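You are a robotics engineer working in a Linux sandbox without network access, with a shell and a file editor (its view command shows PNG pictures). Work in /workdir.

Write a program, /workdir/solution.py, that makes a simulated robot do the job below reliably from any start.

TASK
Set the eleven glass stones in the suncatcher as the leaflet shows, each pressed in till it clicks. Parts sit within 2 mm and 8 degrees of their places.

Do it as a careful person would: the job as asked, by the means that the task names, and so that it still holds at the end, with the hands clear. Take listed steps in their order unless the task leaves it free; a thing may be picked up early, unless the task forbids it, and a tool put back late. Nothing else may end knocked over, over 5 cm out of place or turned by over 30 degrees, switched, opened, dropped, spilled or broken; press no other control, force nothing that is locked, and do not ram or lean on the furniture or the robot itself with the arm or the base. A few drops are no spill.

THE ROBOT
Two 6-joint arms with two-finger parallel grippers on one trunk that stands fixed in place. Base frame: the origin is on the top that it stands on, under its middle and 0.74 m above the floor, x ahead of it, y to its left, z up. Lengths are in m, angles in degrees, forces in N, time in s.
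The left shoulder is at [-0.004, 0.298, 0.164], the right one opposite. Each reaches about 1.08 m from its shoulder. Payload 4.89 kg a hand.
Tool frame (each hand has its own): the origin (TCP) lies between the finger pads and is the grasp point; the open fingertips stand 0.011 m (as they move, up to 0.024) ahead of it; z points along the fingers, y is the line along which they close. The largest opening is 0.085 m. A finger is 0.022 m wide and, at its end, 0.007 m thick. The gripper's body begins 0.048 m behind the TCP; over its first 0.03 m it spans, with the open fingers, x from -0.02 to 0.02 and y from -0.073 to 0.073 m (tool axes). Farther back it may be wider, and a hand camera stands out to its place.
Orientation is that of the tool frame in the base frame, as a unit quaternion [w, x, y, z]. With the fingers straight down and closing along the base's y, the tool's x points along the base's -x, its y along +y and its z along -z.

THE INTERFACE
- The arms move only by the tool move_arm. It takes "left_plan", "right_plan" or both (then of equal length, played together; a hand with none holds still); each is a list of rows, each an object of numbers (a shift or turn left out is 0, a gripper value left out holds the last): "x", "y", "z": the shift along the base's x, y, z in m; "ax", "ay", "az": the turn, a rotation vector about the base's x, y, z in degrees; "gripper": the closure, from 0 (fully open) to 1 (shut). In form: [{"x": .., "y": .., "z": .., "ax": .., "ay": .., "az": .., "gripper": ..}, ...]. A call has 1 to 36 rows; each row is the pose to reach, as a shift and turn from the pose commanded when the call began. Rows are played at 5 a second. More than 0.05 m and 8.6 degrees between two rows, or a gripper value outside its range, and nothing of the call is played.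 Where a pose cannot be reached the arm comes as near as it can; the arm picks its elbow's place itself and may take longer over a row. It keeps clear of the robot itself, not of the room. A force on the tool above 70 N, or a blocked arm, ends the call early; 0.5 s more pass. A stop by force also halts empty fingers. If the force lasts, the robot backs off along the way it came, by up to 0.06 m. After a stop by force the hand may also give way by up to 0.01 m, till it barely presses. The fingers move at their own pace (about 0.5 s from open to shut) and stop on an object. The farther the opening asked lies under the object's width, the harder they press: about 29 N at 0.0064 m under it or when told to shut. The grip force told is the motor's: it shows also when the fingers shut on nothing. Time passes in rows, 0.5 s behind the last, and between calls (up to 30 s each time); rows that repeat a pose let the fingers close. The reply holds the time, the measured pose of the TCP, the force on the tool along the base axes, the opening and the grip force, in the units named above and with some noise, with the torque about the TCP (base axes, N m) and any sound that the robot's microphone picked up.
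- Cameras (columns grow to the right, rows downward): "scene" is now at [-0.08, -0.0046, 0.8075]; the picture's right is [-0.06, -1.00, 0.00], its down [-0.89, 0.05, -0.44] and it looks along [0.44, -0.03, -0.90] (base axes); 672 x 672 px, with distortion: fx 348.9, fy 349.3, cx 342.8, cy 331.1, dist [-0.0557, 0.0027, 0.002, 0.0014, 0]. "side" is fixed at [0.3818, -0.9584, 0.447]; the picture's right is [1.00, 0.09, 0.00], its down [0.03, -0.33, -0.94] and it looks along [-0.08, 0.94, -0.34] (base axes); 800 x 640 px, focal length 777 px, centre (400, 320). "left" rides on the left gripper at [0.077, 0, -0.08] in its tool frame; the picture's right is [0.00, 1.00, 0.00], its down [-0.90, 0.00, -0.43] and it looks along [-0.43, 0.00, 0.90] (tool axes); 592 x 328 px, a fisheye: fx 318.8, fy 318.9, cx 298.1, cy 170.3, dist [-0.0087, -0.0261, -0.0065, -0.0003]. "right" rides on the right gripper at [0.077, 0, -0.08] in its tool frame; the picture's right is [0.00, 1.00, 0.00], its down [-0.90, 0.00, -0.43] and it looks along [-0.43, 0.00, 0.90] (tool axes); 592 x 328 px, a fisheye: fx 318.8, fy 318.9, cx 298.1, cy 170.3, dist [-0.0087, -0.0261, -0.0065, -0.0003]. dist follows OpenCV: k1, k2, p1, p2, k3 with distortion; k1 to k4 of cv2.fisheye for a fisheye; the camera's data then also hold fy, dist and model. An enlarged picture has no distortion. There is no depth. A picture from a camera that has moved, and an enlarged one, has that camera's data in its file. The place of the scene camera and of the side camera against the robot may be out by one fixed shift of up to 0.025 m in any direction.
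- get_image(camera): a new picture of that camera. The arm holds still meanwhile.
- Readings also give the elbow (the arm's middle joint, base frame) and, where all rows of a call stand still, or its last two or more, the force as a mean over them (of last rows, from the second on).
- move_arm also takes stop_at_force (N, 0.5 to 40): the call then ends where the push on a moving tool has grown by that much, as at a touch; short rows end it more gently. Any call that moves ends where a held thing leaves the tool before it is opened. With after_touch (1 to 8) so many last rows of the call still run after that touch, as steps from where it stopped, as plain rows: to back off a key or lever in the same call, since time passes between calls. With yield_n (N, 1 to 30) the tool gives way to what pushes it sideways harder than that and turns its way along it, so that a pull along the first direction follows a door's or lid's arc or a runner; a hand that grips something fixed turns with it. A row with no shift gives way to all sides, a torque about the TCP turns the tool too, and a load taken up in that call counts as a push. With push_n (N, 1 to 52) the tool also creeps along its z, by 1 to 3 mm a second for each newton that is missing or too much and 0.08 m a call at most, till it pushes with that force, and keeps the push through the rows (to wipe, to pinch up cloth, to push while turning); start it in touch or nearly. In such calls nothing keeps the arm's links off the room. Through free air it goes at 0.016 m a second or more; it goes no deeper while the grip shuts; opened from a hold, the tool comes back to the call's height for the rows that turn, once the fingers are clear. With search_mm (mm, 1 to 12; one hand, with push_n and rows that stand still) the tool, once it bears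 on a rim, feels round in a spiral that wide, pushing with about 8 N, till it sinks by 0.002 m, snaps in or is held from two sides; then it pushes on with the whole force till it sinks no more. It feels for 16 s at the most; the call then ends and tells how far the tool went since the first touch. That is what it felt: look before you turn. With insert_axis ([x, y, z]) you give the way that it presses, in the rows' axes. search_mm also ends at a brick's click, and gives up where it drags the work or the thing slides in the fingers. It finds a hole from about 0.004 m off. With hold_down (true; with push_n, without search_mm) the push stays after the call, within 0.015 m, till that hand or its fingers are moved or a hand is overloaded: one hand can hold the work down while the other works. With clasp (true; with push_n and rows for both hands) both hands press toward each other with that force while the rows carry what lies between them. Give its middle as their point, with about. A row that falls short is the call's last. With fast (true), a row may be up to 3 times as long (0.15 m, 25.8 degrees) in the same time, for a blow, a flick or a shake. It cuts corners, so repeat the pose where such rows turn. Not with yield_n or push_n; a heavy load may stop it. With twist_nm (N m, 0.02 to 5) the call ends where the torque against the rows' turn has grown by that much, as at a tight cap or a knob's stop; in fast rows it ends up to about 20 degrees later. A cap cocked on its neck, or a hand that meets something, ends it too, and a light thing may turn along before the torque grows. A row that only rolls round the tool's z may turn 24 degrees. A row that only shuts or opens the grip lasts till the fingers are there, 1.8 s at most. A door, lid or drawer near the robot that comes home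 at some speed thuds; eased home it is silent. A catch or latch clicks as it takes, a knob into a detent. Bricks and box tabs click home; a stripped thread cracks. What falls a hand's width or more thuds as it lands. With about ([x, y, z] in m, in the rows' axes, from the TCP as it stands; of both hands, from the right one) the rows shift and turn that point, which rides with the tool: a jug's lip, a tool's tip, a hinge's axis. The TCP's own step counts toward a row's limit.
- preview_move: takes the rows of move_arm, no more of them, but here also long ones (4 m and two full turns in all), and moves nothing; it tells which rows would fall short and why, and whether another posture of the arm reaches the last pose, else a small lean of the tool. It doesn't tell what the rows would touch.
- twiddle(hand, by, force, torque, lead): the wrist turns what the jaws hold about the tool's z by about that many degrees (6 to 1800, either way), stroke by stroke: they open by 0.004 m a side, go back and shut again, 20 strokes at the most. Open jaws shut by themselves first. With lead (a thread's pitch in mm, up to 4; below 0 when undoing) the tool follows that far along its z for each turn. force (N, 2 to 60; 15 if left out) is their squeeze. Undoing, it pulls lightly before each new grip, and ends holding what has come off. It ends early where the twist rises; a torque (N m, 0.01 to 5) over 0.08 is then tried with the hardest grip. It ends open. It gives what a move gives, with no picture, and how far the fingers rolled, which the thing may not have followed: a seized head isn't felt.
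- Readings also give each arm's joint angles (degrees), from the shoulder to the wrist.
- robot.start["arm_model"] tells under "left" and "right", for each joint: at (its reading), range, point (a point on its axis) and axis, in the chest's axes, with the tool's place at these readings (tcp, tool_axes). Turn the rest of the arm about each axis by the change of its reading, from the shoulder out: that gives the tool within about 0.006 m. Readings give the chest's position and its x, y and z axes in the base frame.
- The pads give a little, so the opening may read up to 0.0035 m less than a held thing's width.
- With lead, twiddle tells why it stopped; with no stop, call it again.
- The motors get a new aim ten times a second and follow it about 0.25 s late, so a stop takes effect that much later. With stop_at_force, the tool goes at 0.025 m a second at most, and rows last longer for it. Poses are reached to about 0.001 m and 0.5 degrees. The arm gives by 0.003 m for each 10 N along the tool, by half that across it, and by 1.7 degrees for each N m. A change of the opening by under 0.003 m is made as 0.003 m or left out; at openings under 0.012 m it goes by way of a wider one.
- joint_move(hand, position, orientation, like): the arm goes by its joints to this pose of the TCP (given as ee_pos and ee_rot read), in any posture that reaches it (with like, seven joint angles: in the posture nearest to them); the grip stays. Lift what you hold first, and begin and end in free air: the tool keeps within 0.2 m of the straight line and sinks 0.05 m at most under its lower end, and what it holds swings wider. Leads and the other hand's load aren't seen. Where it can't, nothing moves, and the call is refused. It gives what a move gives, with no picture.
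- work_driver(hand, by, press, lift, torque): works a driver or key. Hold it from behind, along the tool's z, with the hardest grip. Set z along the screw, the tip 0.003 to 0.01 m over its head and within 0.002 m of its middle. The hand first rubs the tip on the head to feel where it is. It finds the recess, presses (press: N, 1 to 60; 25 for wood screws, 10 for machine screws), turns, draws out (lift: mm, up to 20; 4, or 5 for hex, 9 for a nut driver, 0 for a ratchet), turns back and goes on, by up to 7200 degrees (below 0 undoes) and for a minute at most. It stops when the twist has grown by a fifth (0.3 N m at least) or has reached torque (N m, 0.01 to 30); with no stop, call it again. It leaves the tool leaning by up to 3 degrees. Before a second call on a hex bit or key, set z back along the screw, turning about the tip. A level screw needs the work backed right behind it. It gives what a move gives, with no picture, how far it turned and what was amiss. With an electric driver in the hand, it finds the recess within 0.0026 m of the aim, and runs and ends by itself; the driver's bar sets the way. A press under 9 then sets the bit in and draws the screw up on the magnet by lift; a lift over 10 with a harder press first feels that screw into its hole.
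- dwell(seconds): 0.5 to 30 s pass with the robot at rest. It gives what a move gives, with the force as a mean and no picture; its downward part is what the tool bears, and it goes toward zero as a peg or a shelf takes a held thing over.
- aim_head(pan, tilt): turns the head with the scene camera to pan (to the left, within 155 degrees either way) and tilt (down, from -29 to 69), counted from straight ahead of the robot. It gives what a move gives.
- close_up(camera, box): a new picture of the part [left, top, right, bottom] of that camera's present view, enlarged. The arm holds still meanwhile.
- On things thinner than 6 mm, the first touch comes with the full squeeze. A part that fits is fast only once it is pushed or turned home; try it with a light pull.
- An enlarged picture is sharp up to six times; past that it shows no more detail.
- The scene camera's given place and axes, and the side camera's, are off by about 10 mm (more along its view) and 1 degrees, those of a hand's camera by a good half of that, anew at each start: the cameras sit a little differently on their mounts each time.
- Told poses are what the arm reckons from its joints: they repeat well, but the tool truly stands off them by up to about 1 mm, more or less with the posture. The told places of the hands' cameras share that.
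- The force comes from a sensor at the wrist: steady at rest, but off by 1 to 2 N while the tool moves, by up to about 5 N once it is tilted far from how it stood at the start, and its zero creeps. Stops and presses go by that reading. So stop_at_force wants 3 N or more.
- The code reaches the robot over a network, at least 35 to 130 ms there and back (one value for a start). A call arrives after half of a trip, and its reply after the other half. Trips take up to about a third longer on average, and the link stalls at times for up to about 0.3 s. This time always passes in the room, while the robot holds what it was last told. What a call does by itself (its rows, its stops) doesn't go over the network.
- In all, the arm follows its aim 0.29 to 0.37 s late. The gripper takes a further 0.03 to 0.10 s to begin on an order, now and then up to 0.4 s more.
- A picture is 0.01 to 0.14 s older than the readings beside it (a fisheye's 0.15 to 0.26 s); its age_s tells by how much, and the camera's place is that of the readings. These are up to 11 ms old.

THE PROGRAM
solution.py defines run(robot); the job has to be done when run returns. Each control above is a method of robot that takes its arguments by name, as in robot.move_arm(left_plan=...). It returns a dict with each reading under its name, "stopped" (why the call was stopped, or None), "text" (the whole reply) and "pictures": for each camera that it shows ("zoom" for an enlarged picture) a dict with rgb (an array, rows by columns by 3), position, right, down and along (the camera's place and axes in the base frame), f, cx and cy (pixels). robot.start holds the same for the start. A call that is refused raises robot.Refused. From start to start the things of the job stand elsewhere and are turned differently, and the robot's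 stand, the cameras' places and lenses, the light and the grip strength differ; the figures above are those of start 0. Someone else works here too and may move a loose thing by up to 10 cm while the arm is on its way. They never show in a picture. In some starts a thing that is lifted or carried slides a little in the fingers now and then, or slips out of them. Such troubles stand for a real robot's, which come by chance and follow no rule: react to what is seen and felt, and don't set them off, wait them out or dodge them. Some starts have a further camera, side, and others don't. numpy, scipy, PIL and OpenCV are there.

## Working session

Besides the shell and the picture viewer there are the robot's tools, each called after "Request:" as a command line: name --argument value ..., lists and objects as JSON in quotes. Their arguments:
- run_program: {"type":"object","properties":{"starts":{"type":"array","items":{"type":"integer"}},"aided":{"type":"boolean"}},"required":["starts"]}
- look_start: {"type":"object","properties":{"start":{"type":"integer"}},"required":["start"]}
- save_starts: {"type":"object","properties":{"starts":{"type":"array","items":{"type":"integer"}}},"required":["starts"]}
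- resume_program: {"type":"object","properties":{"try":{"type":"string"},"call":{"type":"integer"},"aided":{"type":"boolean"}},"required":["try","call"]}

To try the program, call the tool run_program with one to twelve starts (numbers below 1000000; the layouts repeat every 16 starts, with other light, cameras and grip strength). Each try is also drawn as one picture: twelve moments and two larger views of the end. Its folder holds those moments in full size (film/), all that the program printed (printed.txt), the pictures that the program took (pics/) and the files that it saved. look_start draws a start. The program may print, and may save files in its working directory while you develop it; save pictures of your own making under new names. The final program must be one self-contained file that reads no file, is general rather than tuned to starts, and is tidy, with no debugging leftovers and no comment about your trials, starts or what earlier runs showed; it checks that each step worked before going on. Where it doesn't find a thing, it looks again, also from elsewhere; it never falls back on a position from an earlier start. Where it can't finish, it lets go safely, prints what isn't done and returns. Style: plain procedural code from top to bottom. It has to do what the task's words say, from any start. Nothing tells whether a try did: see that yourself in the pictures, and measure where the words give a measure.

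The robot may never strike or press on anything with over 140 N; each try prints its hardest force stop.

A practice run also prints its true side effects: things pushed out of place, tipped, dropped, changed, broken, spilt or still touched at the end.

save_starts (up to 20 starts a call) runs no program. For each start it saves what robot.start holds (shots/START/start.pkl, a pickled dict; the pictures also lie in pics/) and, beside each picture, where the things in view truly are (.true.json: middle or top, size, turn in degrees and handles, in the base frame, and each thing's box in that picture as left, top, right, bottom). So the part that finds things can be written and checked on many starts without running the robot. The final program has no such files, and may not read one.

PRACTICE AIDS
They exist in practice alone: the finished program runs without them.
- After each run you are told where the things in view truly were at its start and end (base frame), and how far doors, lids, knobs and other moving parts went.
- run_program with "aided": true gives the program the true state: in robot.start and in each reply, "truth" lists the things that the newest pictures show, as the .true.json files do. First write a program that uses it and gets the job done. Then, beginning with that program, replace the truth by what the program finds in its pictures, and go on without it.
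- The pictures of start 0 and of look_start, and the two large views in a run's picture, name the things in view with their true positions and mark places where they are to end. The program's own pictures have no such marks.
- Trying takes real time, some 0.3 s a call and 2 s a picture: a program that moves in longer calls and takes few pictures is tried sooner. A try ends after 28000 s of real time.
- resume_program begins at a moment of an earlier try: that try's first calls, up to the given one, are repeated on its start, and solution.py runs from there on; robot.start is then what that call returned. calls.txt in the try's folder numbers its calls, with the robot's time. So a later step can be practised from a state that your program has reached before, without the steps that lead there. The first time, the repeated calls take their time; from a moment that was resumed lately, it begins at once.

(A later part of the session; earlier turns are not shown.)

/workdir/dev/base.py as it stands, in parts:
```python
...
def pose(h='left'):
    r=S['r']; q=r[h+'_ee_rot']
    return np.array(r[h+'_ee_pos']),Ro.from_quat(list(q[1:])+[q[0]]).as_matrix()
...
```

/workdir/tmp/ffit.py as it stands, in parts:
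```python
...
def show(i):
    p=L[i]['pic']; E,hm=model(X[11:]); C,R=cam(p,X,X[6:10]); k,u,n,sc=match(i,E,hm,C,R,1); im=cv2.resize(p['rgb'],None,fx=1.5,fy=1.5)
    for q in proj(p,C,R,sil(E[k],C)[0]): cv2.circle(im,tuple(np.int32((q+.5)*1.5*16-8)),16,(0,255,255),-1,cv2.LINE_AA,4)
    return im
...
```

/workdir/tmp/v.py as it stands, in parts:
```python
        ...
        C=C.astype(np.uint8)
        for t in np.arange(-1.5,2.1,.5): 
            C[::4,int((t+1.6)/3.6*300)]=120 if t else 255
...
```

```bash
cd /workdir; cat tmp/ffit.py; echo ------; cat tmp/sfit.py; echo -----; cat dev/e4.py; cat tmp/tile.py
```

```text
import pickle,numpy as np,cv2,sys
from scipy.spatial.transform import Rotation as Ro
from scipy.optimize import least_squares
from scipy.ndimage import map_coordinates
np.set_printoptions(precision=3,suppress=True,linewidth=200)
L=pickle.load(open('runs/003_start0/log.pkl','rb'))[:18]
def feat(rgb):
    l=np.log(cv2.GaussianBlur(rgb.astype(np.float32),(0,0),0.6)+6); return (l[...,1]-l[...,2])-1.3*(l[...,0]-l[...,1])
def rot(a): return np.array([[np.cos(a),-np.sin(a)],[np.sin(a),np.cos(a)]])
names='Rco Rci do ao bo ai bi ds Rso Rsi H Hi w t rs RR rr'.split()
g0=np.array([17.6,15.3,40,20.6,13.6,18.3,11.3,66.5,11.1,8.8,7,6,2,1.5,1.3,77.5,1.5])
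def model(g):
    Rco,Rci,do,ao,bo,ai,bi,ds,Rso,Rsi,H,Hi,w,t,rs,RR,rr=g/1000
    B=[(0,0,Rco,Rco,Rci,Rci)]+[(do,k*72,ao,bo,ai,bi) for k in range(5)]+[(ds,k*72+36,Rso,Rso,Rsi,Rsi) for k in range(5)]
    E=[]
    def add(P,N,R,c,z0,z1,r): 
        P=(P+c)@R.T; N=N@R.T; N/=np.linalg.norm(N,axis=1)[:,None]; E.append(np.c_[P,N,np.tile([z0,z1,r],(len(P),1))])
    for i,(d,an,a,b,a2,b2) in enumerate(B):
        R=rot(np.radians(an)); c=np.array([d,0]); th=np.linspace(0,2*np.pi,48,endpoint=False); cs=np.c_[np.cos(th),np.sin(th)]
        add(cs*[a,b],cs*[b,a],R,c,0,H,0); add(cs*[a2,b2],-cs*[b2,a2],R,c,0,Hi,0)
        s=np.r_[np.linspace(-.9,-.35,4),np.linspace(.35,.9,4)]; o=np.ones_like(s)
        for sg in (-1,1):
            add(np.c_[s*a2,o*sg*w],np.c_[0*o,o*sg],R,c,0,t,0); add(np.c_[o*sg*w,s*b2],np.c_[o*sg,0*o],R,c,0,t,0)
            if i>5: s2=np.linspace(.021,.052,10)
            elif i: s2=np.linspace(.063,.074,4)
            else: continue
            add(np.c_[s2,0*s2],np.c_[0*s2,0*s2+sg],R,0*c,rs,rs,rs)
    th=np.linspace(0,2*np.pi,130,endpoint=False); cs=np.c_[np.cos(th),np.sin(th)]
    for sg in (-1,1): add(cs*RR,cs*sg,np.eye(2),0,rr,rr,rr)
    def hm(x,y):
        h=np.where(abs(np.hypot(x,y)-RR)<rr*.9,2*rr*.8,-1.)
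        for i,(d,an,a,b,a2,b2) in enumerate(B):
            c,s=np.cos(np.radians(an)),np.sin(np.radians(an)); u=c*x+s*y-d; v=-s*x+c*y
            if i: h=np.where((abs(v)<rs*.9)&(u+d>0)&(u+d<RR)&(np.hypot(x,y)>Rco)&((u/a)**2+(v/b)**2>1),np.maximum(h,1.6*rs),h)
            ins=(u/a2)**2+(v/b2)**2<1
            h=np.where(((u/a)**2+(v/b)**2<1)&~ins,H,h); h=np.where(ins&((abs(u)<w)|(abs(v)<w)),t,h)
        return h
    return np.vstack(E),hm
def sil(E,C):
    P=np.c_[E[:,:2],E[:,4]]; N=np.c_[E[:,2:4],0*E[:,0]]; V=C-P
    face=(V*N).sum(1)>0; P[:,2]=np.where(face,E[:,4],E[:,5])
    T=np.cross([0,0,1],N); M=np.cross(T,V); M/=np.linalg.norm(M,axis=1)[:,None]
    return P+M*E[:,6:7],M
MR=np.array([[0,-0.9025,-0.4307],[1,0,0],[0,-0.4307,0.9025]]); 
def cam(p,x,fr):
    R=np.c_[p['right'],p['down'],p['along']]; u,_,vt=np.linalg.svd(R); R=u@vt
    C=p['position']+R@MR.T@x[:3]/1000; R=R@Ro.from_rotvec(np.radians(x[3:6])).as_matrix()
    F=Ro.from_euler('z',fr[3],degrees=True).as_matrix()
    return F.T@(C-fr[:3]/1000),F.T@R
def proj(p,C,R,P):
    d=(P-C)@R; return d[:,:2]/d[:,2:]*p['f']*(1+X[10]/100)+[p['cx']+OFF,p['cy']+OFF]
OFF=-0.5
X=np.r_[np.zeros(6),311+8*np.sin(np.radians(33)),131-8*np.cos(np.radians(33)),0,123,0,g0]
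fs=[feat(l['pic']['rgb']) for l in L]; 
def match(i,E,hm,C,R,rng):
    p=L[i]['pic']; P,M=sil(E,C); u=proj(p,C,R,P); Q=P+M*.0007
    ok=np.ones(len(P),bool)
    for z in np.linspace(0,.007,8):
        q=Q+(C-Q)*((z-Q[:,2])/(C[2]-Q[:,2]))[:,None]; ok&=hm(q[:,0],q[:,1])<z
    n=proj(p,C,R,Q)-u; sc=np.linalg.norm(n,axis=1)/.7; n/=np.linalg.norm(n,axis=1)[:,None]
    s=np.linspace(-rng,rng,41); pts=u[:,None]+n[:,None]*(s[None]*sc[:,None])[...,None]
    v=map_coordinates(fs[i],[pts[...,1],pts[...,0]],order=1,cval=np.nan)-np.median(fs[i][fs[i]<np.percentile(fs[i],50)])-.2
    cr=(v[:,:-1]>0)&(v[:,1:]<=0); cost=np.where(cr,abs(s[:-1]),99); k=cost.argmin(1); a=np.arange(len(k))
    ok&=cr[a,k]; off=s[k]+(s[1]-s[0])*v[a,k]/(v[a,k]-v[a,k+1]+1e-9)
    return np.where(ok)[0],(u+n*(off*sc)[:,None])[ok],n[ok],sc[ok]
def solve(idx,free,rng,its=1):
    global X
    for _ in range(its):
        E,hm=model(X[11:]); ms=[match(i,E,hm,*cam(L[i]['pic'],X,X[6:10]),rng) for i in idx]
        def res(y,split=False):
            X[free]=y; E,_=model(X[11:]); o=[]
            for i,(k,u,n,sc) in zip(idx,ms):
                C,R=cam(L[i]['pic'],X,X[6:10]); o.append(((proj(L[i]['pic'],C,R,sil(E[k],C)[0])-u)*n).sum(1)/sc)
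            return o if split else np.concatenate(o+[X[:3]/30,X[3:6]/3])
        r=least_squares(res,X[free].copy(),loss='soft_l1',f_scale=rng/8,diff_step=None,x_scale=1,max_nfev=8)
        o=res(r.x,True)
    print(rng,X[:11],'med',[round(float(np.median(abs(a))),2) for a in o])
def show(i):
    p=L[i]['pic']; E,hm=model(X[11:]); C,R=cam(p,X,X[6:10]); k,u,n,sc=match(i,E,hm,C,R,1); im=cv2.resize(p['rgb'],None,fx=1.5,fy=1.5)
    for q in proj(p,C,R,sil(E[k],C)[0]): cv2.circle(im,tuple(np.int32((q+.5)*1.5*16-8)),16,(0,255,255),-1,cv2.LINE_AA,4)
    return im
if __name__=='__main__':
    wide=list(range(0,18,2))
    # coarse: translation search for the camera offset
    E,hm=model(X[11:]); best=[]
    bl=[cv2.GaussianBlur(np.clip(f,0,.5),(0,0),3) for f in fs]
    gx,gy=np.meshgrid(*[np.arange(-.08,.08,.002)]*2); hh=hm(gx,gy); P=np.c_[gx[hh>0],gy[hh>0],hh[hh>0]*.6]
    def sc(y):
        X[:10]=y; t=0
        for i in wide:
            u=proj(L[i]['pic'],*cam(L[i]['pic'],X,X[6:10]),P); t+=map_coordinates(bl[i],[u[:,1],u[:,0]],order=1).mean()
        return -t+((y[:3]/30)**2).sum()*.1+((y[3:6]/3)**2).sum()*.1+y[8]**2*.01
    from scipy.optimize import minimize
    x0=X[:10].copy(); rs=[minimize(sc,x0+np.r_[a,b,c,np.zeros(7)],method='BFGS',options=dict(eps=.05,maxiter=30)) for a in(-5,5) for b in(-5,5) for c in (0,)]
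    print([r.fun for r in rs]); X[:10]=min(rs,key=lambda r:r.fun).x; print(X[:10])
    pose=[0,1,2,3,4,5,6,7,9]
    solve(wide,pose,3,2); solve(wide,pose+list(range(11,len(X))),2,2); 
    solve(range(18),pose+[8]+list(range(11,len(X))),1,3)
    print(dict(zip(names,X[11:].round(2).tolist())))
    pickle.dump(X,open('tmp/X.pkl','wb'))
    cv2.imwrite('tmp/a.png',np.hstack([show(2),show(13)])[...,::-1])
------
import pickle,numpy as np,cv2,sys
from scipy.spatial.transform import Rotation as Ro
from scipy.optimize import least_squares
np.set_printoptions(precision=3,suppress=True,linewidth=200)
L=pickle.load(open('runs/004_start0/log.pkl','rb'))
MR=np.array([[0,-0.9025,-0.4307],[1,0,0],[0,-0.4307,0.9025]])
x=np.array([8.94,-4.325,-6.867,0.097,-0.747,0.881])
def cam(p):
    R=np.c_[p['right'],p['down'],p['along']]; u,_,vt=np.linalg.svd(R); R=u@vt
    return p['position']+R@MR.T@x[:3]/1000,R@Ro.from_rotvec(np.radians(x[3:6])).as_matrix()
def proj(p,P):
    C,R=cam(p); d=(P-C)@R; return d[:,:2]/d[:,2:]*p['f']+[p['cx'],p['cy']]
def feat(rgb,k):
    l=np.log(cv2.GaussianBlur(rgb.astype(np.float32),(0,0),0.7)+6); u=l[...,0]-l[...,1]; v=l[...,1]-l[...,2]
    return [v-1.3*u-.45,u-v-.6,-u-v-.3][k]
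th=np.linspace(0,2*np.pi,96,endpoint=False); D=np.c_[np.cos(th),np.sin(th)]
a16=np.arange(16)*np.pi/8; ring=np.c_[np.cos(a16),np.sin(a16)]
def verts(g):
    a,b,c,zc,z1,s2,z2,s3,z3=g
    return np.vstack([np.c_[ring*s,np.full(16,z)] for s,z in [([a-c,b-c],0),([a,b],zc),([a,b],z1),([a*s2,b*s2],z2),([a*s3,b*s3],z3)]])/1000-[0,0,.008]
out=[]
for j,(k,ab,P,R0) in enumerate([(0,(15,15),[.42,-.109,.014],Ro.from_euler('y',30,degrees=True)),(1,(18,11),[.311,-.144,.016],Ro.from_euler('z',54,degrees=True)),(2,(8.5,8.5),[.339,-.206,.016],Ro.identity()),(2,(8.5,8.5),[.459,-.209,.008],Ro.from_euler('y',-90,degrees=True))]):
    ps=[l['pic'] for l in L[4*j:4*j+4]]; H=[]
    for p in ps:
        m=(feat(p['rgb'],k)>0).astype(np.uint8); n,lab=cv2.connectedComponents(m); u=proj(p,np.array([P]))[0].astype(int)
        ids=lab[u[1]-20:u[1]+20,u[0]-20:u[0]+20]; i=np.bincount(ids[ids>0]).argmax(); pts=np.argwhere(lab==i)[:,::-1]; H.append((pts@D.T).max(0)+.3)
    g0=np.array([*ab,.6,.6,10,.85,14,.5,16]); best=None
    def res(y):
        V=(Ro.from_rotvec(y[3:6])*R0).apply(verts(y[6:15]))+y[:3]/1000
        return np.concatenate([((proj(p,V)@D.T).max(0)-h+D@y[15+2*i:17+2*i])/p['f']*np.linalg.norm(p['position']-P)*1000 for i,(p,h) in enumerate(zip(ps,H))]+[y[15:]*.1])
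    for s in range(0,24,4):
        w=(R0*Ro.from_euler('z',s if k!=1 else 0,degrees=True)*R0.inv()).as_rotvec()
        r=least_squares(res,np.r_[np.array(P)*1000,w,g0,np.zeros(8)],loss='soft_l1',f_scale=.1)
        if best is None or r.cost<best.cost: best=r
    y=best.x; print(k,y[:3],(Ro.from_rotvec(y[3:6])*R0).as_matrix()[:,2],y[6:15],'shift px',y[15:].round(1),np.std(best.fun))
-----
import io,contextlib
def shot(tag):
    r=S['robot'].get_image(camera='left'); tp,tR=pose()
    S.setdefault('log',[]).append(dict(pic=r['pictures']['left'],tp=tp,tR=tR,truth=r.get('truth'),tag=tag))
def run(robot):
  with contextlib.redirect_stdout(io.StringIO()):
    S['robot']=robot; note(robot.start)
    for h in ['left','right']:
        p,R=pose(h); go([p[0],p[1],0.34],h=h)
    for a,r in [(-20,.4),(-50,.4),(-80,.4),(-110,.4),(-110,.55)]:
        go(np.array([.06,-.42,.34])+Rz(a)@[r,0,0],tool(a),h='right',hold=0)
    go([0.3,0.2,0.34],tool(-45),hold=0)
    for y in (0.24,0.10,-0.04,-0.18,-0.30):
        go([0.3,y,0.32],tool(-90),hold=3); shot('survey')
    t=truth('frame')[0]; F=np.array(t['centre'])-Rz(t['yaw']+90)@[.008,0,0]
    go([0.3,F[1],0.32],hold=0); go(F+[0,0,.2],hold=0)
    for yaw,z,tilt in [(-90,0.13,0),(-170,0.11,0),(-80,0.09,22),(10,0.11,0),(-30,0.05,0)]:
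        go(F+[0,0,z],tool(yaw,tilt),hold=3); zoom(F+[0,0,0],0.1); S['log'][-1]['tag']='calib'
    go(F+[0,0,.08],hold=0)
    T=truth('stone'); T=sorted(T,key=lambda t:(-t['tilt'],'large' not in t['name']))
    T=T[:3]+[t for t in T[3:] if 'large' in t['name']]+[T[-1]]
    for i,t in enumerate(T):
        P=np.array(t['centre'])
        for yaw in ((10,-80) if i%2==0 else (-80,10)):
            go(P+[0,0,.06]+tool(yaw)@[.015,0,0],tool(yaw),hold=3); zoom(P,0.045); S['log'][-1].update(tag='look',stone=t)
    S['log'][0]['start']=robot.start['truth']
    dump()
import sys,cv2,numpy as np
# tile.py out cols width files...
out,cols,w=sys.argv[1],int(sys.argv[2]),int(sys.argv[3])
ims=[cv2.imread(f) for f in sys.argv[4:]]
ims=[cv2.resize(i,(w,int(i.shape[0]*w/i.shape[1])),interpolation=cv2.INTER_AREA if w<i.shape[1] else cv2.INTER_CUBIC) for i in ims]
for i,f in zip(ims,sys.argv[4:]): cv2.putText(i,f.split('/')[-1][:-4],(4,14),0,0.5,(0,255,255),1)
h=max(i.shape[0] for i in ims)
ims=[np.pad(i,((0,h-i.shape[0]),(0,0),(0,0))) for i in ims]
while len(ims)%cols: ims.append(ims[0]*0)
cv2.imwrite(out,np.vstack([np.hstack(ims[r:r+cols]) for r in range(0,len(ims),cols)]))
```

```bash
cd /workdir; ls runs/006_start11 runs/006_start11/pics | head -40; python3 - <<'E'
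import pickle,cv2,numpy as np
ims=[]
for s in (2,11,12):
    L=pickle.load(open(f'runs/006_start{s}/log.pkl','rb'))
    ims.append(np.hstack([L[i]['pic']['rgb'] for i in (1,3,4)]))
cv2.imwrite('tmp/a.png',np.vstack(ims)[...,::-1])
print({k:(v if k!='rgb' else v.shape) for k,v in L[0]['pic'].items()})
for t in L[0]['start']: print(t)
E
```

```text
runs/006_start11:
calls.txt
film
film.png
log.pkl
pics
printed.txt
solution.py

runs/006_start11/pics:
000_left.json
000_left.png
000_right.json
000_right.png
000_scene.json
000_scene.png
000_side.json
000_side.png
013_left.json
013_left.png
015_left.json
015_left.png
017_left.json
017_left.png
020_left.json
020_left.png
022_left.json
022_left.png
027_zoom.json
027_zoom.png
030_zoom.json
030_zoom.png
032_zoom.json
032_zoom.png
035_zoom.json
035_zoom.png
037_zoom.json
037_zoom.png
041_zoom.json
041_zoom.png
{'position': array([0.3009, 0.316 , 0.4002]), 'right': array([ 1.    ,  0.0038, -0.0019]), 'down': array([ 0.0042, -0.9038,  0.428 ]), 'along': array([-1.000e-04, -4.280e-01, -9.038e-01]), 'f': 318.8, 'cx': 298.1, 'cy': 170.3, 'fy': 318.9, 'dist': array([-0.0087, -0.0261, -0.0065, -0.0003]), 'model': 'fisheye', 'age_s': 0.225, 'rgb': (328, 592, 3)}
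{'name': 'suncatcher frame', 'centre': [0.193, 0.084, 0.003], 'size': [0.162, 0.178, 0.008], 'yaw': -179.0, 'tilt': 0, 'foot_top_z': [-0.001, 0.007]}
{'name': 'large round stone', 'centre': [0.268, -0.172, 0.016], 'size': [0.03, 0.03, 0.016], 'yaw': 147.0, 'tilt': 0, 'foot_top_z': [0.008, 0.024]}
{'name': 'oval stone', 'centre': [0.23, -0.106, 0.016], 'size': [0.036, 0.022, 0.016], 'yaw': 78.0, 'tilt': 0, 'foot_top_z': [0.008, 0.024]}
{'name': 'oval stone', 'centre': [0.281, -0.22, 0.016], 'size': [0.036, 0.022, 0.016], 'yaw': 7.0, 'tilt': 0, 'foot_top_z': [0.008, 0.024]}
{'name': 'oval stone', 'centre': [0.232, -0.267, 0.016], 'size': [0.036, 0.022, 0.016], 'yaw': -87.0, 'tilt': 0, 'foot_top_z': [0.008, 0.024]}
{'name': 'oval stone', 'centre': [0.157, -0.1, 0.016], 'size': [0.036, 0.022, 0.016], 'yaw': 13.0, 'tilt': 0, 'foot_top_z': [0.008, 0.024]}
{'name': 'oval stone', 'centre': [0.345, -0.235, 0.008], 'size': [0.036, 0.022, 0.016], 'yaw': 69.0, 'tilt': 0, 'foot_top_z': [0.0, 0.016]}
{'name': 'small round stone', 'centre': [0.327, -0.123, 0.008], 'size': [0.017, 0.017, 0.016], 'yaw': 34.0, 'tilt': 0, 'foot_top_z': [0.0, 0.016]}
{'name': 'small round stone', 'centre': [0.143, -0.202, 0.016], 'size': [0.017, 0.017, 0.016], 'yaw': -77.0, 'tilt': 0, 'foot_top_z': [0.008, 0.024]}
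{'name': 'small round stone', 'centre': [0.313, -0.303, 0.016], 'size': [0.017, 0.017, 0.016], 'yaw': -87.0, 'tilt': 0, 'foot_top_z': [0.008, 0.024]}
{'name': 'small round stone', 'centre': [0.166, -0.31, 0.016], 'size': [0.017, 0.017, 0.016], 'yaw': 13.0, 'tilt': 0, 'foot_top_z': [0.008, 0.024]}
{'name': 'small round stone', 'centre': [0.359, -0.159, 0.008], 'size': [0.017, 0.017, 0.016], 'yaw': 87.0, 'tilt': 90, 'foot_top_z': [-0.002, 0.018]}
{'name': 'leaflet', 'centre': [0.477, 0.054, 0.133], 'size': [0.42, 0.193, 0.265], 'yaw': -92.0, 'tilt': 0, 'foot_top_z': [0.0, 0.265]}
{'name': 'teal t-shirt', 'centre': [0.28, -0.437, 0.032], 'corners': [[0.181, -0.508, 0.004], [0.229, -0.538, 0.004], [0.398, -0.389, 0.008], [0.324, -0.338, 0.002]], 'top_z': 0.111, 'own_corners': [[0.285, -0.516, 0.001], [0.276, -0.444, 0.001], [0.378, -0.387, 0.001], [0.203, -0.492, 0.001]], 'lies_open': 0.2, 'neck': [0.302, -0.353, 0.005]}
```

View /workdir/tmp/a.png

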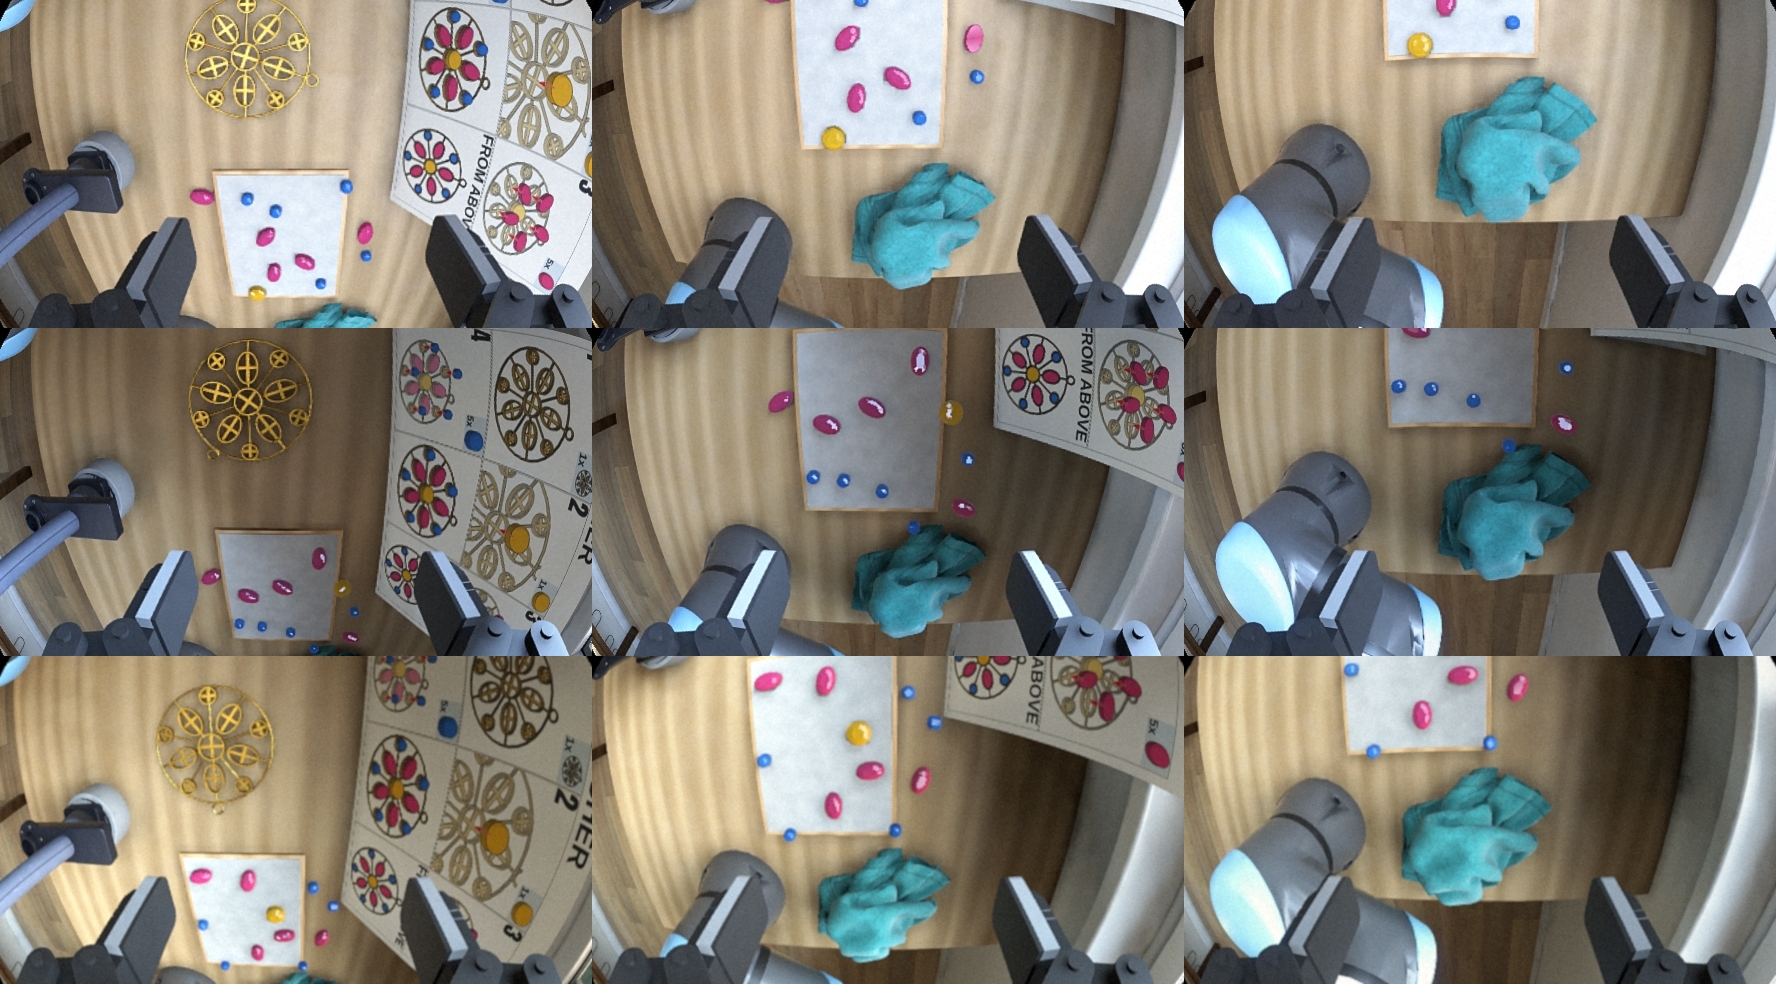

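View /workdir/start0/pics/000_side.png

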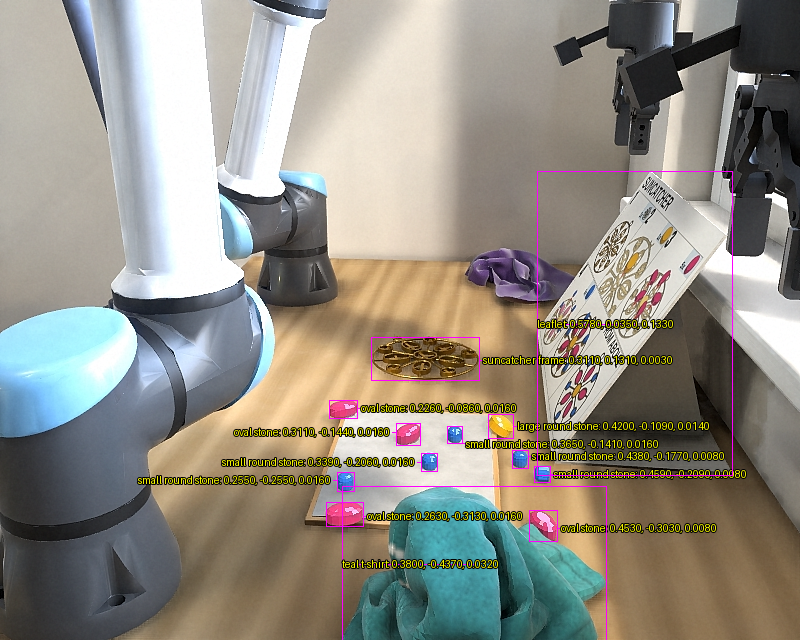

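```bash
cd /workdir; cat tmp/v.py; sed -i 's/np.arange(-1.5,2.1,.5)/np.arange(-1.5,1.6,.5)/' tmp/v.py; python3 tmp/v.py; python3 - <<'E'
import pickle,numpy as np
s=pickle.load(open('shots/0/start.pkl','rb'))
print(s.keys())
m=s['arm_model']['left']
print(m)
print(s['text'][:900])
E
```

```text
import pickle,numpy as np,cv2,glob
def uv(rgb):
    l=np.log(cv2.GaussianBlur(rgb.astype(np.float32),(0,0),0.8)+6); return l[...,0]-l[...,1],l[...,1]-l[...,2]
tiles=[]
for s in (1,2,3,4,6,7,9,11,12,14):
    L=pickle.load(open(f'runs/006_start{s}/log.pkl','rb'))
    for grp in (L[:5],L[10:]):
        H=0; C=np.zeros((300,300,3))
        for l in grp:
            rgb=l['pic']['rgb']; u,v=uv(rgb); i=np.clip((2.3-v)/3.6*300,0,299).astype(int).ravel(); j=np.clip((u+1.6)/3.6*300,0,299).astype(int).ravel()
            H=H+np.bincount(i*300+j,minlength=90000).reshape(300,300)
            for c in range(3): C[...,c]+=np.bincount(i*300+j,weights=rgb[...,c].ravel(),minlength=90000).reshape(300,300)
        C/=np.maximum(H,1)[...,None]; C=C/np.maximum(C.max(2,keepdims=True),1)*255*np.clip(np.log(H+1)/7,0,1)[...,None]
        C=C.astype(np.uint8)
        for t in np.arange(-1.5,2.1,.5): 
            C[::4,int((t+1.6)/3.6*300)]=120 if t else 255
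            if t>-1.3: C[int((2.3-t)/3.6*300),::4]=120 if t else 255
        cv2.putText(C,str(s),(5,20),0,.7,(255,255,255)); tiles.append(C)
cv2.imwrite('tmp/a.png',np.vstack([np.hstack(tiles[i:i+6]+[tiles[0]*0]*(6-len(tiles[i:i+6]))) for i in range(0,20,6)])[...,::-1])
dict_keys(['stopped', 'text', 't', 'left_ee_pos', 'left_ee_rot', 'left_ft_force', 'left_ft_torque', 'left_grip_width', 'left_grip_force', 'left_joint angles', 'left_elbow', 'right_ee_pos', 'right_ee_rot', 'right_ft_force', 'right_ft_torque', 'right_grip_width', 'right_grip_force', 'right_joint angles', 'right_elbow', 'chest position', 'chest axes', 'head pan, tilt', 'pictures', 'arm_model'])
{'at': [27.48, 19.59, 0.0, 68.63, 88.2, 90.0, 27.49], 'range': [[-170.0, 170.0], [-95.0, 112.0], [0.0, 0.0], [2.0, 164.0], [-66.0, 273.0], [-170.0, 170.0], [-175.0, 175.0]], 'point': [[0.06, 0.42, 0.0], [-0.0037, 0.2976, 0.0], [-0.0037, 0.2976, 0.0], [0.1832, 0.3481, 0.4004], [0.5308, 0.1673, 0.4126], [0.4722, 0.0546, 0.4126], [0.5609, 0.0085, 0.3126]], 'axis': [[0.0, 0.0, -1.0], [0.4614, 0.8872, 0.0], [0.0, 0.0, 0.0], [0.4614, 0.8872, 0.0], [-0.4614, -0.8872, 0.0], [0.8872, -0.4614, -0.0003], [0.0003, -0.0002, 1.0]], 'slides': [False, False, False, False, False, False, False], 'tcp': [0.5608, 0.0085, 0.1706], 'tool_axes': [[-1.0, -0.0002, 0.0003], [-0.0002, 1.0, 0.0002], [-0.0003, 0.0002, -1.0]]}
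t: 0.0
left_ee_pos: [0.5609, 0.0087, 0.3343]
left_ee_rot: [0.0, 0.0, 1.0, 0.0]
left_ft_force: [0.0, 0.0, 0.0]
left_ft_torque: [0.0, 0.0, 0.0]
left_grip_width: 0.0852
left_grip_force: 0.0
left_joint angles: [27.5, 19.6, 0.0, 68.6, 88.2, 90.0, 27.5]
left_elbow: [0.183, 0.3479, 0.564]
right_ee_pos: [0.5504, -0.4892, 0.3218]
right_ee_rot: [0.0, 0.0, 1.0, 0.0]
right_ft_force: [0.0, 0.0, 0.0]
right_ft_torque: [0.0, 0.0, 0.0]
right_grip_width: 0.0852
right_grip_force: 0.1
right_joint angles: [-23.8, -2.0, 0.0, 95.6, 93.6, 90.0, -23.8]
right_elbow: [0.0501, -0.4079, 0.5891]
chest position: [0.0002, -0.0, 0.1642]
chest axes: [[1.0, 0.0004, 0.0], [-0.0004, 1.0, 0.0], [0.0, 0.0, 1.0]]
head pan, tilt: [-3.3, 63.7]
```

View /workdir/tmp/a.png

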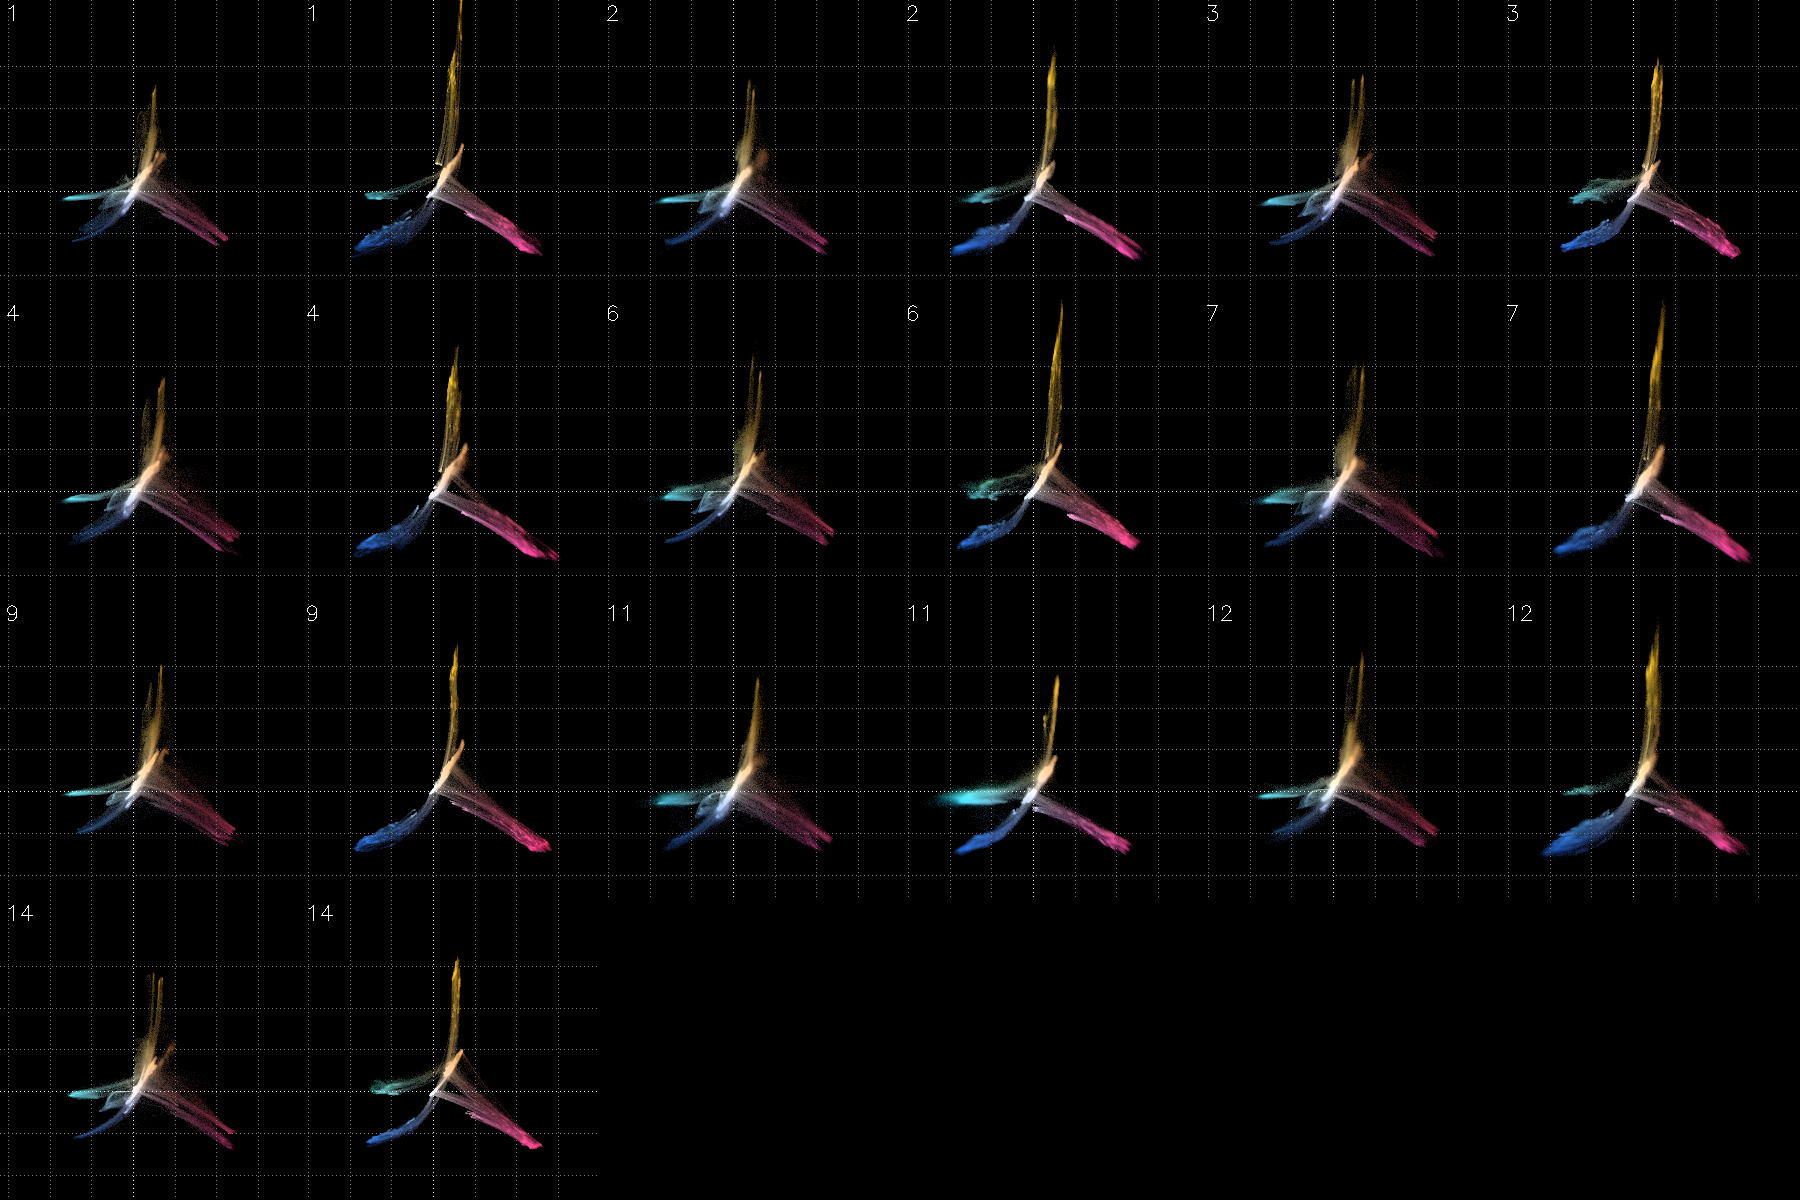

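```bash
cd /workdir; mkdir -p src; cat > src/10_head.py <<'E'
"""Set the eleven glass stones in the suncatcher.

The left hand does the work and its camera does the seeing. The program surveys the table,
calibrates the camera on the frame and then fills the settings in the leaflet's order: the
large stone, the five ovals, the five small ones, each dome up and pressed until it snaps.
A stone that lies tipped or upside down is first turned over and set down again.

A pose is a pair (position, rotation matrix) in the base frame. Lengths are in metres.
"""
from types import SimpleNamespace

import cv2
import numpy as np
from scipy.ndimage import map_coordinates
from scipy.optimize import least_squares
from scipy.spatial.transform import Rotation

# The stones: semi-axes, and rings of 16 corners as (share of the semi-axes, inset, height).
STONE_AXES = {"large": (0.015, 0.015), "oval": (0.018, 0.011), "small": (0.0085, 0.0085)}
STONE_RINGS = [(1, 0.0005, 0), (1, 0, 0.0005), (1, 0, 0.0103), (0.82, 0, 0.0133), (0.45, 0, 0.0158)]
STONE_MIDDLE = 0.008  # a stone's pose is that of this point above its flat back
WALL_TOP = 0.0103

# The frame: settings in the leaflet's order as (kind, distance from the middle, bearing).
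SETTINGS = ([("large", 0.0, 0)] + [("oval", 0.043, 72 * k) for k in range(5)]
            + [("small", 0.066, 72 * k + 36) for k in range(5)])
BEZEL_GAP, BEZEL_WALL, BEZEL_TOP = 0.00035, 0.0028, 0.0065
BAR_HALF, BAR_TOP, WIRE, RING = 0.00205, 0.0033, 0.00155, 0.078
SEAT = 0.003  # height of a set stone's back

# The things around the work.
BOARD = (0.19, 0.25, 0.008)
LEAFLET = (0.193, 0.42, 0.265)

# The hand and its camera, in the tool frame.
MAX_OPENING = 0.085
CAMERA_AT = np.array([0.077, 0.0, -0.08])
CAMERA_AXES = np.array([[0, -0.9025, -0.4307], [1, 0, 0], [0, -0.4307, 0.9025]])
FINGERS_DOWN = np.diag([-1.0, 1.0, -1.0])
UP = np.array([0.0, 0.0, 1.0])

# The map of the table: its corner, its cell and its size (rows along x, columns along y).
MAP_CORNER, CELL, MAP_SHAPE = np.array([-0.1, -0.64]), 0.001, (900, 1240)

job = SimpleNamespace()


# ---------------------------------------------------------------- geometry

def turn(axis, degrees):
    axis = np.asarray(axis, float)
    return Rotation.from_rotvec(axis / np.linalg.norm(axis) * degrees, degrees=True).as_matrix()


def rotvec(rot):
    return Rotation.from_matrix(rot).as_rotvec(degrees=True)


def from_rotvec(degrees):
    return Rotation.from_rotvec(degrees, degrees=True).as_matrix()


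def unit(v):
    return v / (np.linalg.norm(v, axis=-1, keepdims=True) + 1e-12)


def angle_between(a, b):
    return np.degrees(np.arccos(np.clip(unit(a) @ unit(b), -1, 1)))


def swing(a, b):
    """The smallest turn that takes direction a to direction b, as a rotation vector."""
    return unit(np.cross(a, b)) * angle_between(a, b)


def hand_down(yaw, lean=0.0):
    """Fingers down. At yaw 0 the camera is on the robot's side; a lean lowers the camera."""
    return turn(UP, yaw) @ turn([0, 1, 0], -lean) @ FINGERS_DOWN


def compose(a, b):
    return a[0] + a[1] @ b[0], a[1] @ b[1]


def invert(pose):
    return -pose[1].T @ pose[0], pose[1].T


def place(pose, points):
    return points @ pose[1].T + pose[0]


def flat_pose(x, y, yaw):
    return np.array([x, y, 0.0]), turn(UP, yaw)


def circle(n):
    t = np.arange(n) * 2 * np.pi / n
    return np.c_[np.cos(t), np.sin(t)]


def stone_corners(kind):
    axes = np.array(STONE_AXES[kind])
    return np.vstack([np.c_[circle(16) * (axes * share - inset), np.full(16, z - STONE_MIDDLE)]
                      for share, inset, z in STONE_RINGS])


def setting_pose(index):
    """The pose of the stone that is set in this setting, in the frame's own axes."""
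    _, distance, bearing = SETTINGS[index]
    rot = turn(UP, bearing)
    return rot @ [distance, 0, SEAT + STONE_MIDDLE], rot

E
cat > src/30_pictures.py <<'E'

# ---------------------------------------------------------------- pictures

def make_view(picture):
    """A picture with its camera's data and, per pixel, how well it shows each colour."""
    axes = np.c_[picture["right"], picture["down"], picture["along"]]
    logs = np.log(cv2.GaussianBlur(picture["rgb"].astype(np.float32), (0, 0), 0.7) + 6)
    u, v = logs[..., 0] - logs[..., 1], logs[..., 1] - logs[..., 2]
    gold = np.minimum(v - 1.3 * u, 0.5 + 4 * u)
    return SimpleNamespace(
        told=(np.array(picture["position"], float), Rotation.from_matrix(axes).as_matrix()),
        f=picture["f"], centre=np.array([picture["cx"], picture["cy"]]),
        dist=picture["dist"] if picture.get("model") == "fisheye" else None,
        size=np.array(u.shape[::-1]), logs=logs, gold=gold,
        colour={"large": gold - 0.45,
                "oval": np.minimum(u - v - 0.55, 3 * (u + v) + 0.3),
                "small": np.minimum(-u - v - 0.42, 3 * (0.35 * u - v))})


def hand_pose(view):
    """Where the hand was when it took the picture."""
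    rot = view.told[1] @ Rotation.from_matrix(CAMERA_AXES).as_matrix().T
    return view.told[0] - job.told_offset - rot @ CAMERA_AT, rot


def camera_pose(view, mount=None):
    """The camera's pose; the mount is its error: a shift in mm and a turn in degrees."""
    mount = job.mount if mount is None else mount
    position, rot = view.told
    return position - job.told_offset + rot @ mount[:3] / 1000, rot @ from_rotvec(mount[3:])


def to_pixels(view, camera, points):
    local = (points - camera[0]) @ camera[1]
    flat = local[..., :2] / np.maximum(local[..., 2:], 1e-4)
    if view.dist is not None:
        radius = np.linalg.norm(flat, axis=-1, keepdims=True) + 1e-9
        t = np.minimum(np.arctan(radius), 1.25)
        flat = flat / radius * t * np.polyval([*view.dist[::-1], 1], t * t)
    return flat * view.f + view.centre


def to_rays(view, camera, pixels):
    flat = (pixels - view.centre) / view.f
    if view.dist is not None:
        radius = np.linalg.norm(flat, axis=-1, keepdims=True) + 1e-9
        t = radius
        for _ in range(6):
            t = radius / np.polyval([*view.dist[::-1], 1], t * t)
        flat = flat / radius * np.tan(t)
    return unit(np.concatenate([flat, np.ones_like(flat[..., :1])], axis=-1) @ camera[1].T)


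def to_level(view, pixels, height):
    """The points at this height that these pixels show."""
    camera = camera_pose(view)
    rays = to_rays(view, camera, pixels)
    return camera[0] + rays * (height - camera[0][2]) / np.minimum(rays[..., 2:], -1e-3)


def sample(image, pixels):
    return map_coordinates(image, [pixels[..., 1], pixels[..., 0]], order=1, cval=np.nan)


def in_clear_view(view, pixels):
    """Which pixels of a whole picture lie inside it and beside the open fingers."""
    across, down = np.abs(pixels[..., 0] - view.centre[0]), pixels[..., 1]
    inside = (across < 270) & (down > 1) & (down < view.size[1] - 2)
    return inside & ((across < 75) | (down < 185))


def top_view(views, layer, height=0.0):
    """A layer of whole pictures, laid on the table in cells of 2 mm; NaN where none sees it."""
    cells = np.moveaxis(np.mgrid[:MAP_SHAPE[0]:2, :MAP_SHAPE[1]:2], 0, -1) * CELL + MAP_CORNER
    points = np.dstack([cells, np.full(cells.shape[:2], height)])
    result = np.full(cells.shape[:2], np.nan, np.float32)
    nearest = np.full(cells.shape[:2], np.inf)
    for view in views:
        camera = camera_pose(view)
        pixels = to_pixels(view, camera, points)
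        distance = np.linalg.norm(points - camera[0], axis=-1)
        better = in_clear_view(view, pixels) & (distance < nearest)
        result[better], nearest[better] = sample(layer(view), pixels[better]), distance[better]
    return result

E
cat > tmp/common.py <<'E'
import glob,pickle,sys,time,types,numpy as np,cv2
np.set_printoptions(precision=3,suppress=True,linewidth=200)
M=types.ModuleType('sol'); exec(compile(''.join(open(f).read() for f in sorted(glob.glob('/workdir/src/*.py'))),'/workdir/tmp/all.py','exec'),M.__dict__)
open('/workdir/tmp/all.py','w').write(''.join(open(f).read() for f in sorted(glob.glob('/workdir/src/*.py'))))
globals().update({k:v for k,v in M.__dict__.items() if not k.startswith('__')})
STARTS=(1,2,3,4,6,7,9,11,12,14)
def load(s):
    L=pickle.load(open(f'/workdir/runs/006_start{s}/log.pkl','rb'))
    job.mount=np.zeros(6); job.told_offset=np.mean([l['pic']['position']-l['tp']-l['tR']@CAMERA_AT for l in L],0)
    return L
E
cat > tmp/t1.py <<'E'
from common import *
ims=[]
for s in STARTS:
    L=load(s); V=[make_view(l['pic']) for l in L[:5]]; t=time.time()
    im=np.dstack([top_view(V,lambda v:v.logs[...,c]) for c in range(3)]); print(s,job.told_offset*1000,time.time()-t)
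    im=np.nan_to_num(np.exp(im)-6); im=im/np.percentile(im,97)*255
    ims.append(np.clip(im,0,255).astype(np.uint8)[::-1,::-1][20:420,110:610])
ims+= [ims[0]*0]*2
cv2.imwrite('tmp/a.png',np.vstack([np.hstack(ims[i:i+4]) for i in (0,4,8)])[...,::-1])
E
python3 tmp/t1.py
```

```text
1 [ 0.746 -0.93  -0.005] 0.43255615234375
2 [-0.32   1.46  -0.315] 0.41171717643737793
3 [-0.911 -0.324 -0.116] 0.40308189392089844
4 [ 1.1    0.206 -0.128] 0.4185221195220947
6 [ 0.691  0.766 -0.071] 0.40402698516845703
7 [ 1.017  0.107 -0.069] 0.41075921058654785
9 [-1.162  0.196 -0.081] 0.4008493423461914
11 [-1.065 -0.688 -0.058] 0.3784761428833008
12 [ 0.419 -1.162 -0.104] 0.38880157470703125
14 [ 0.938  0.104 -0.042] 0.39007067680358887
```

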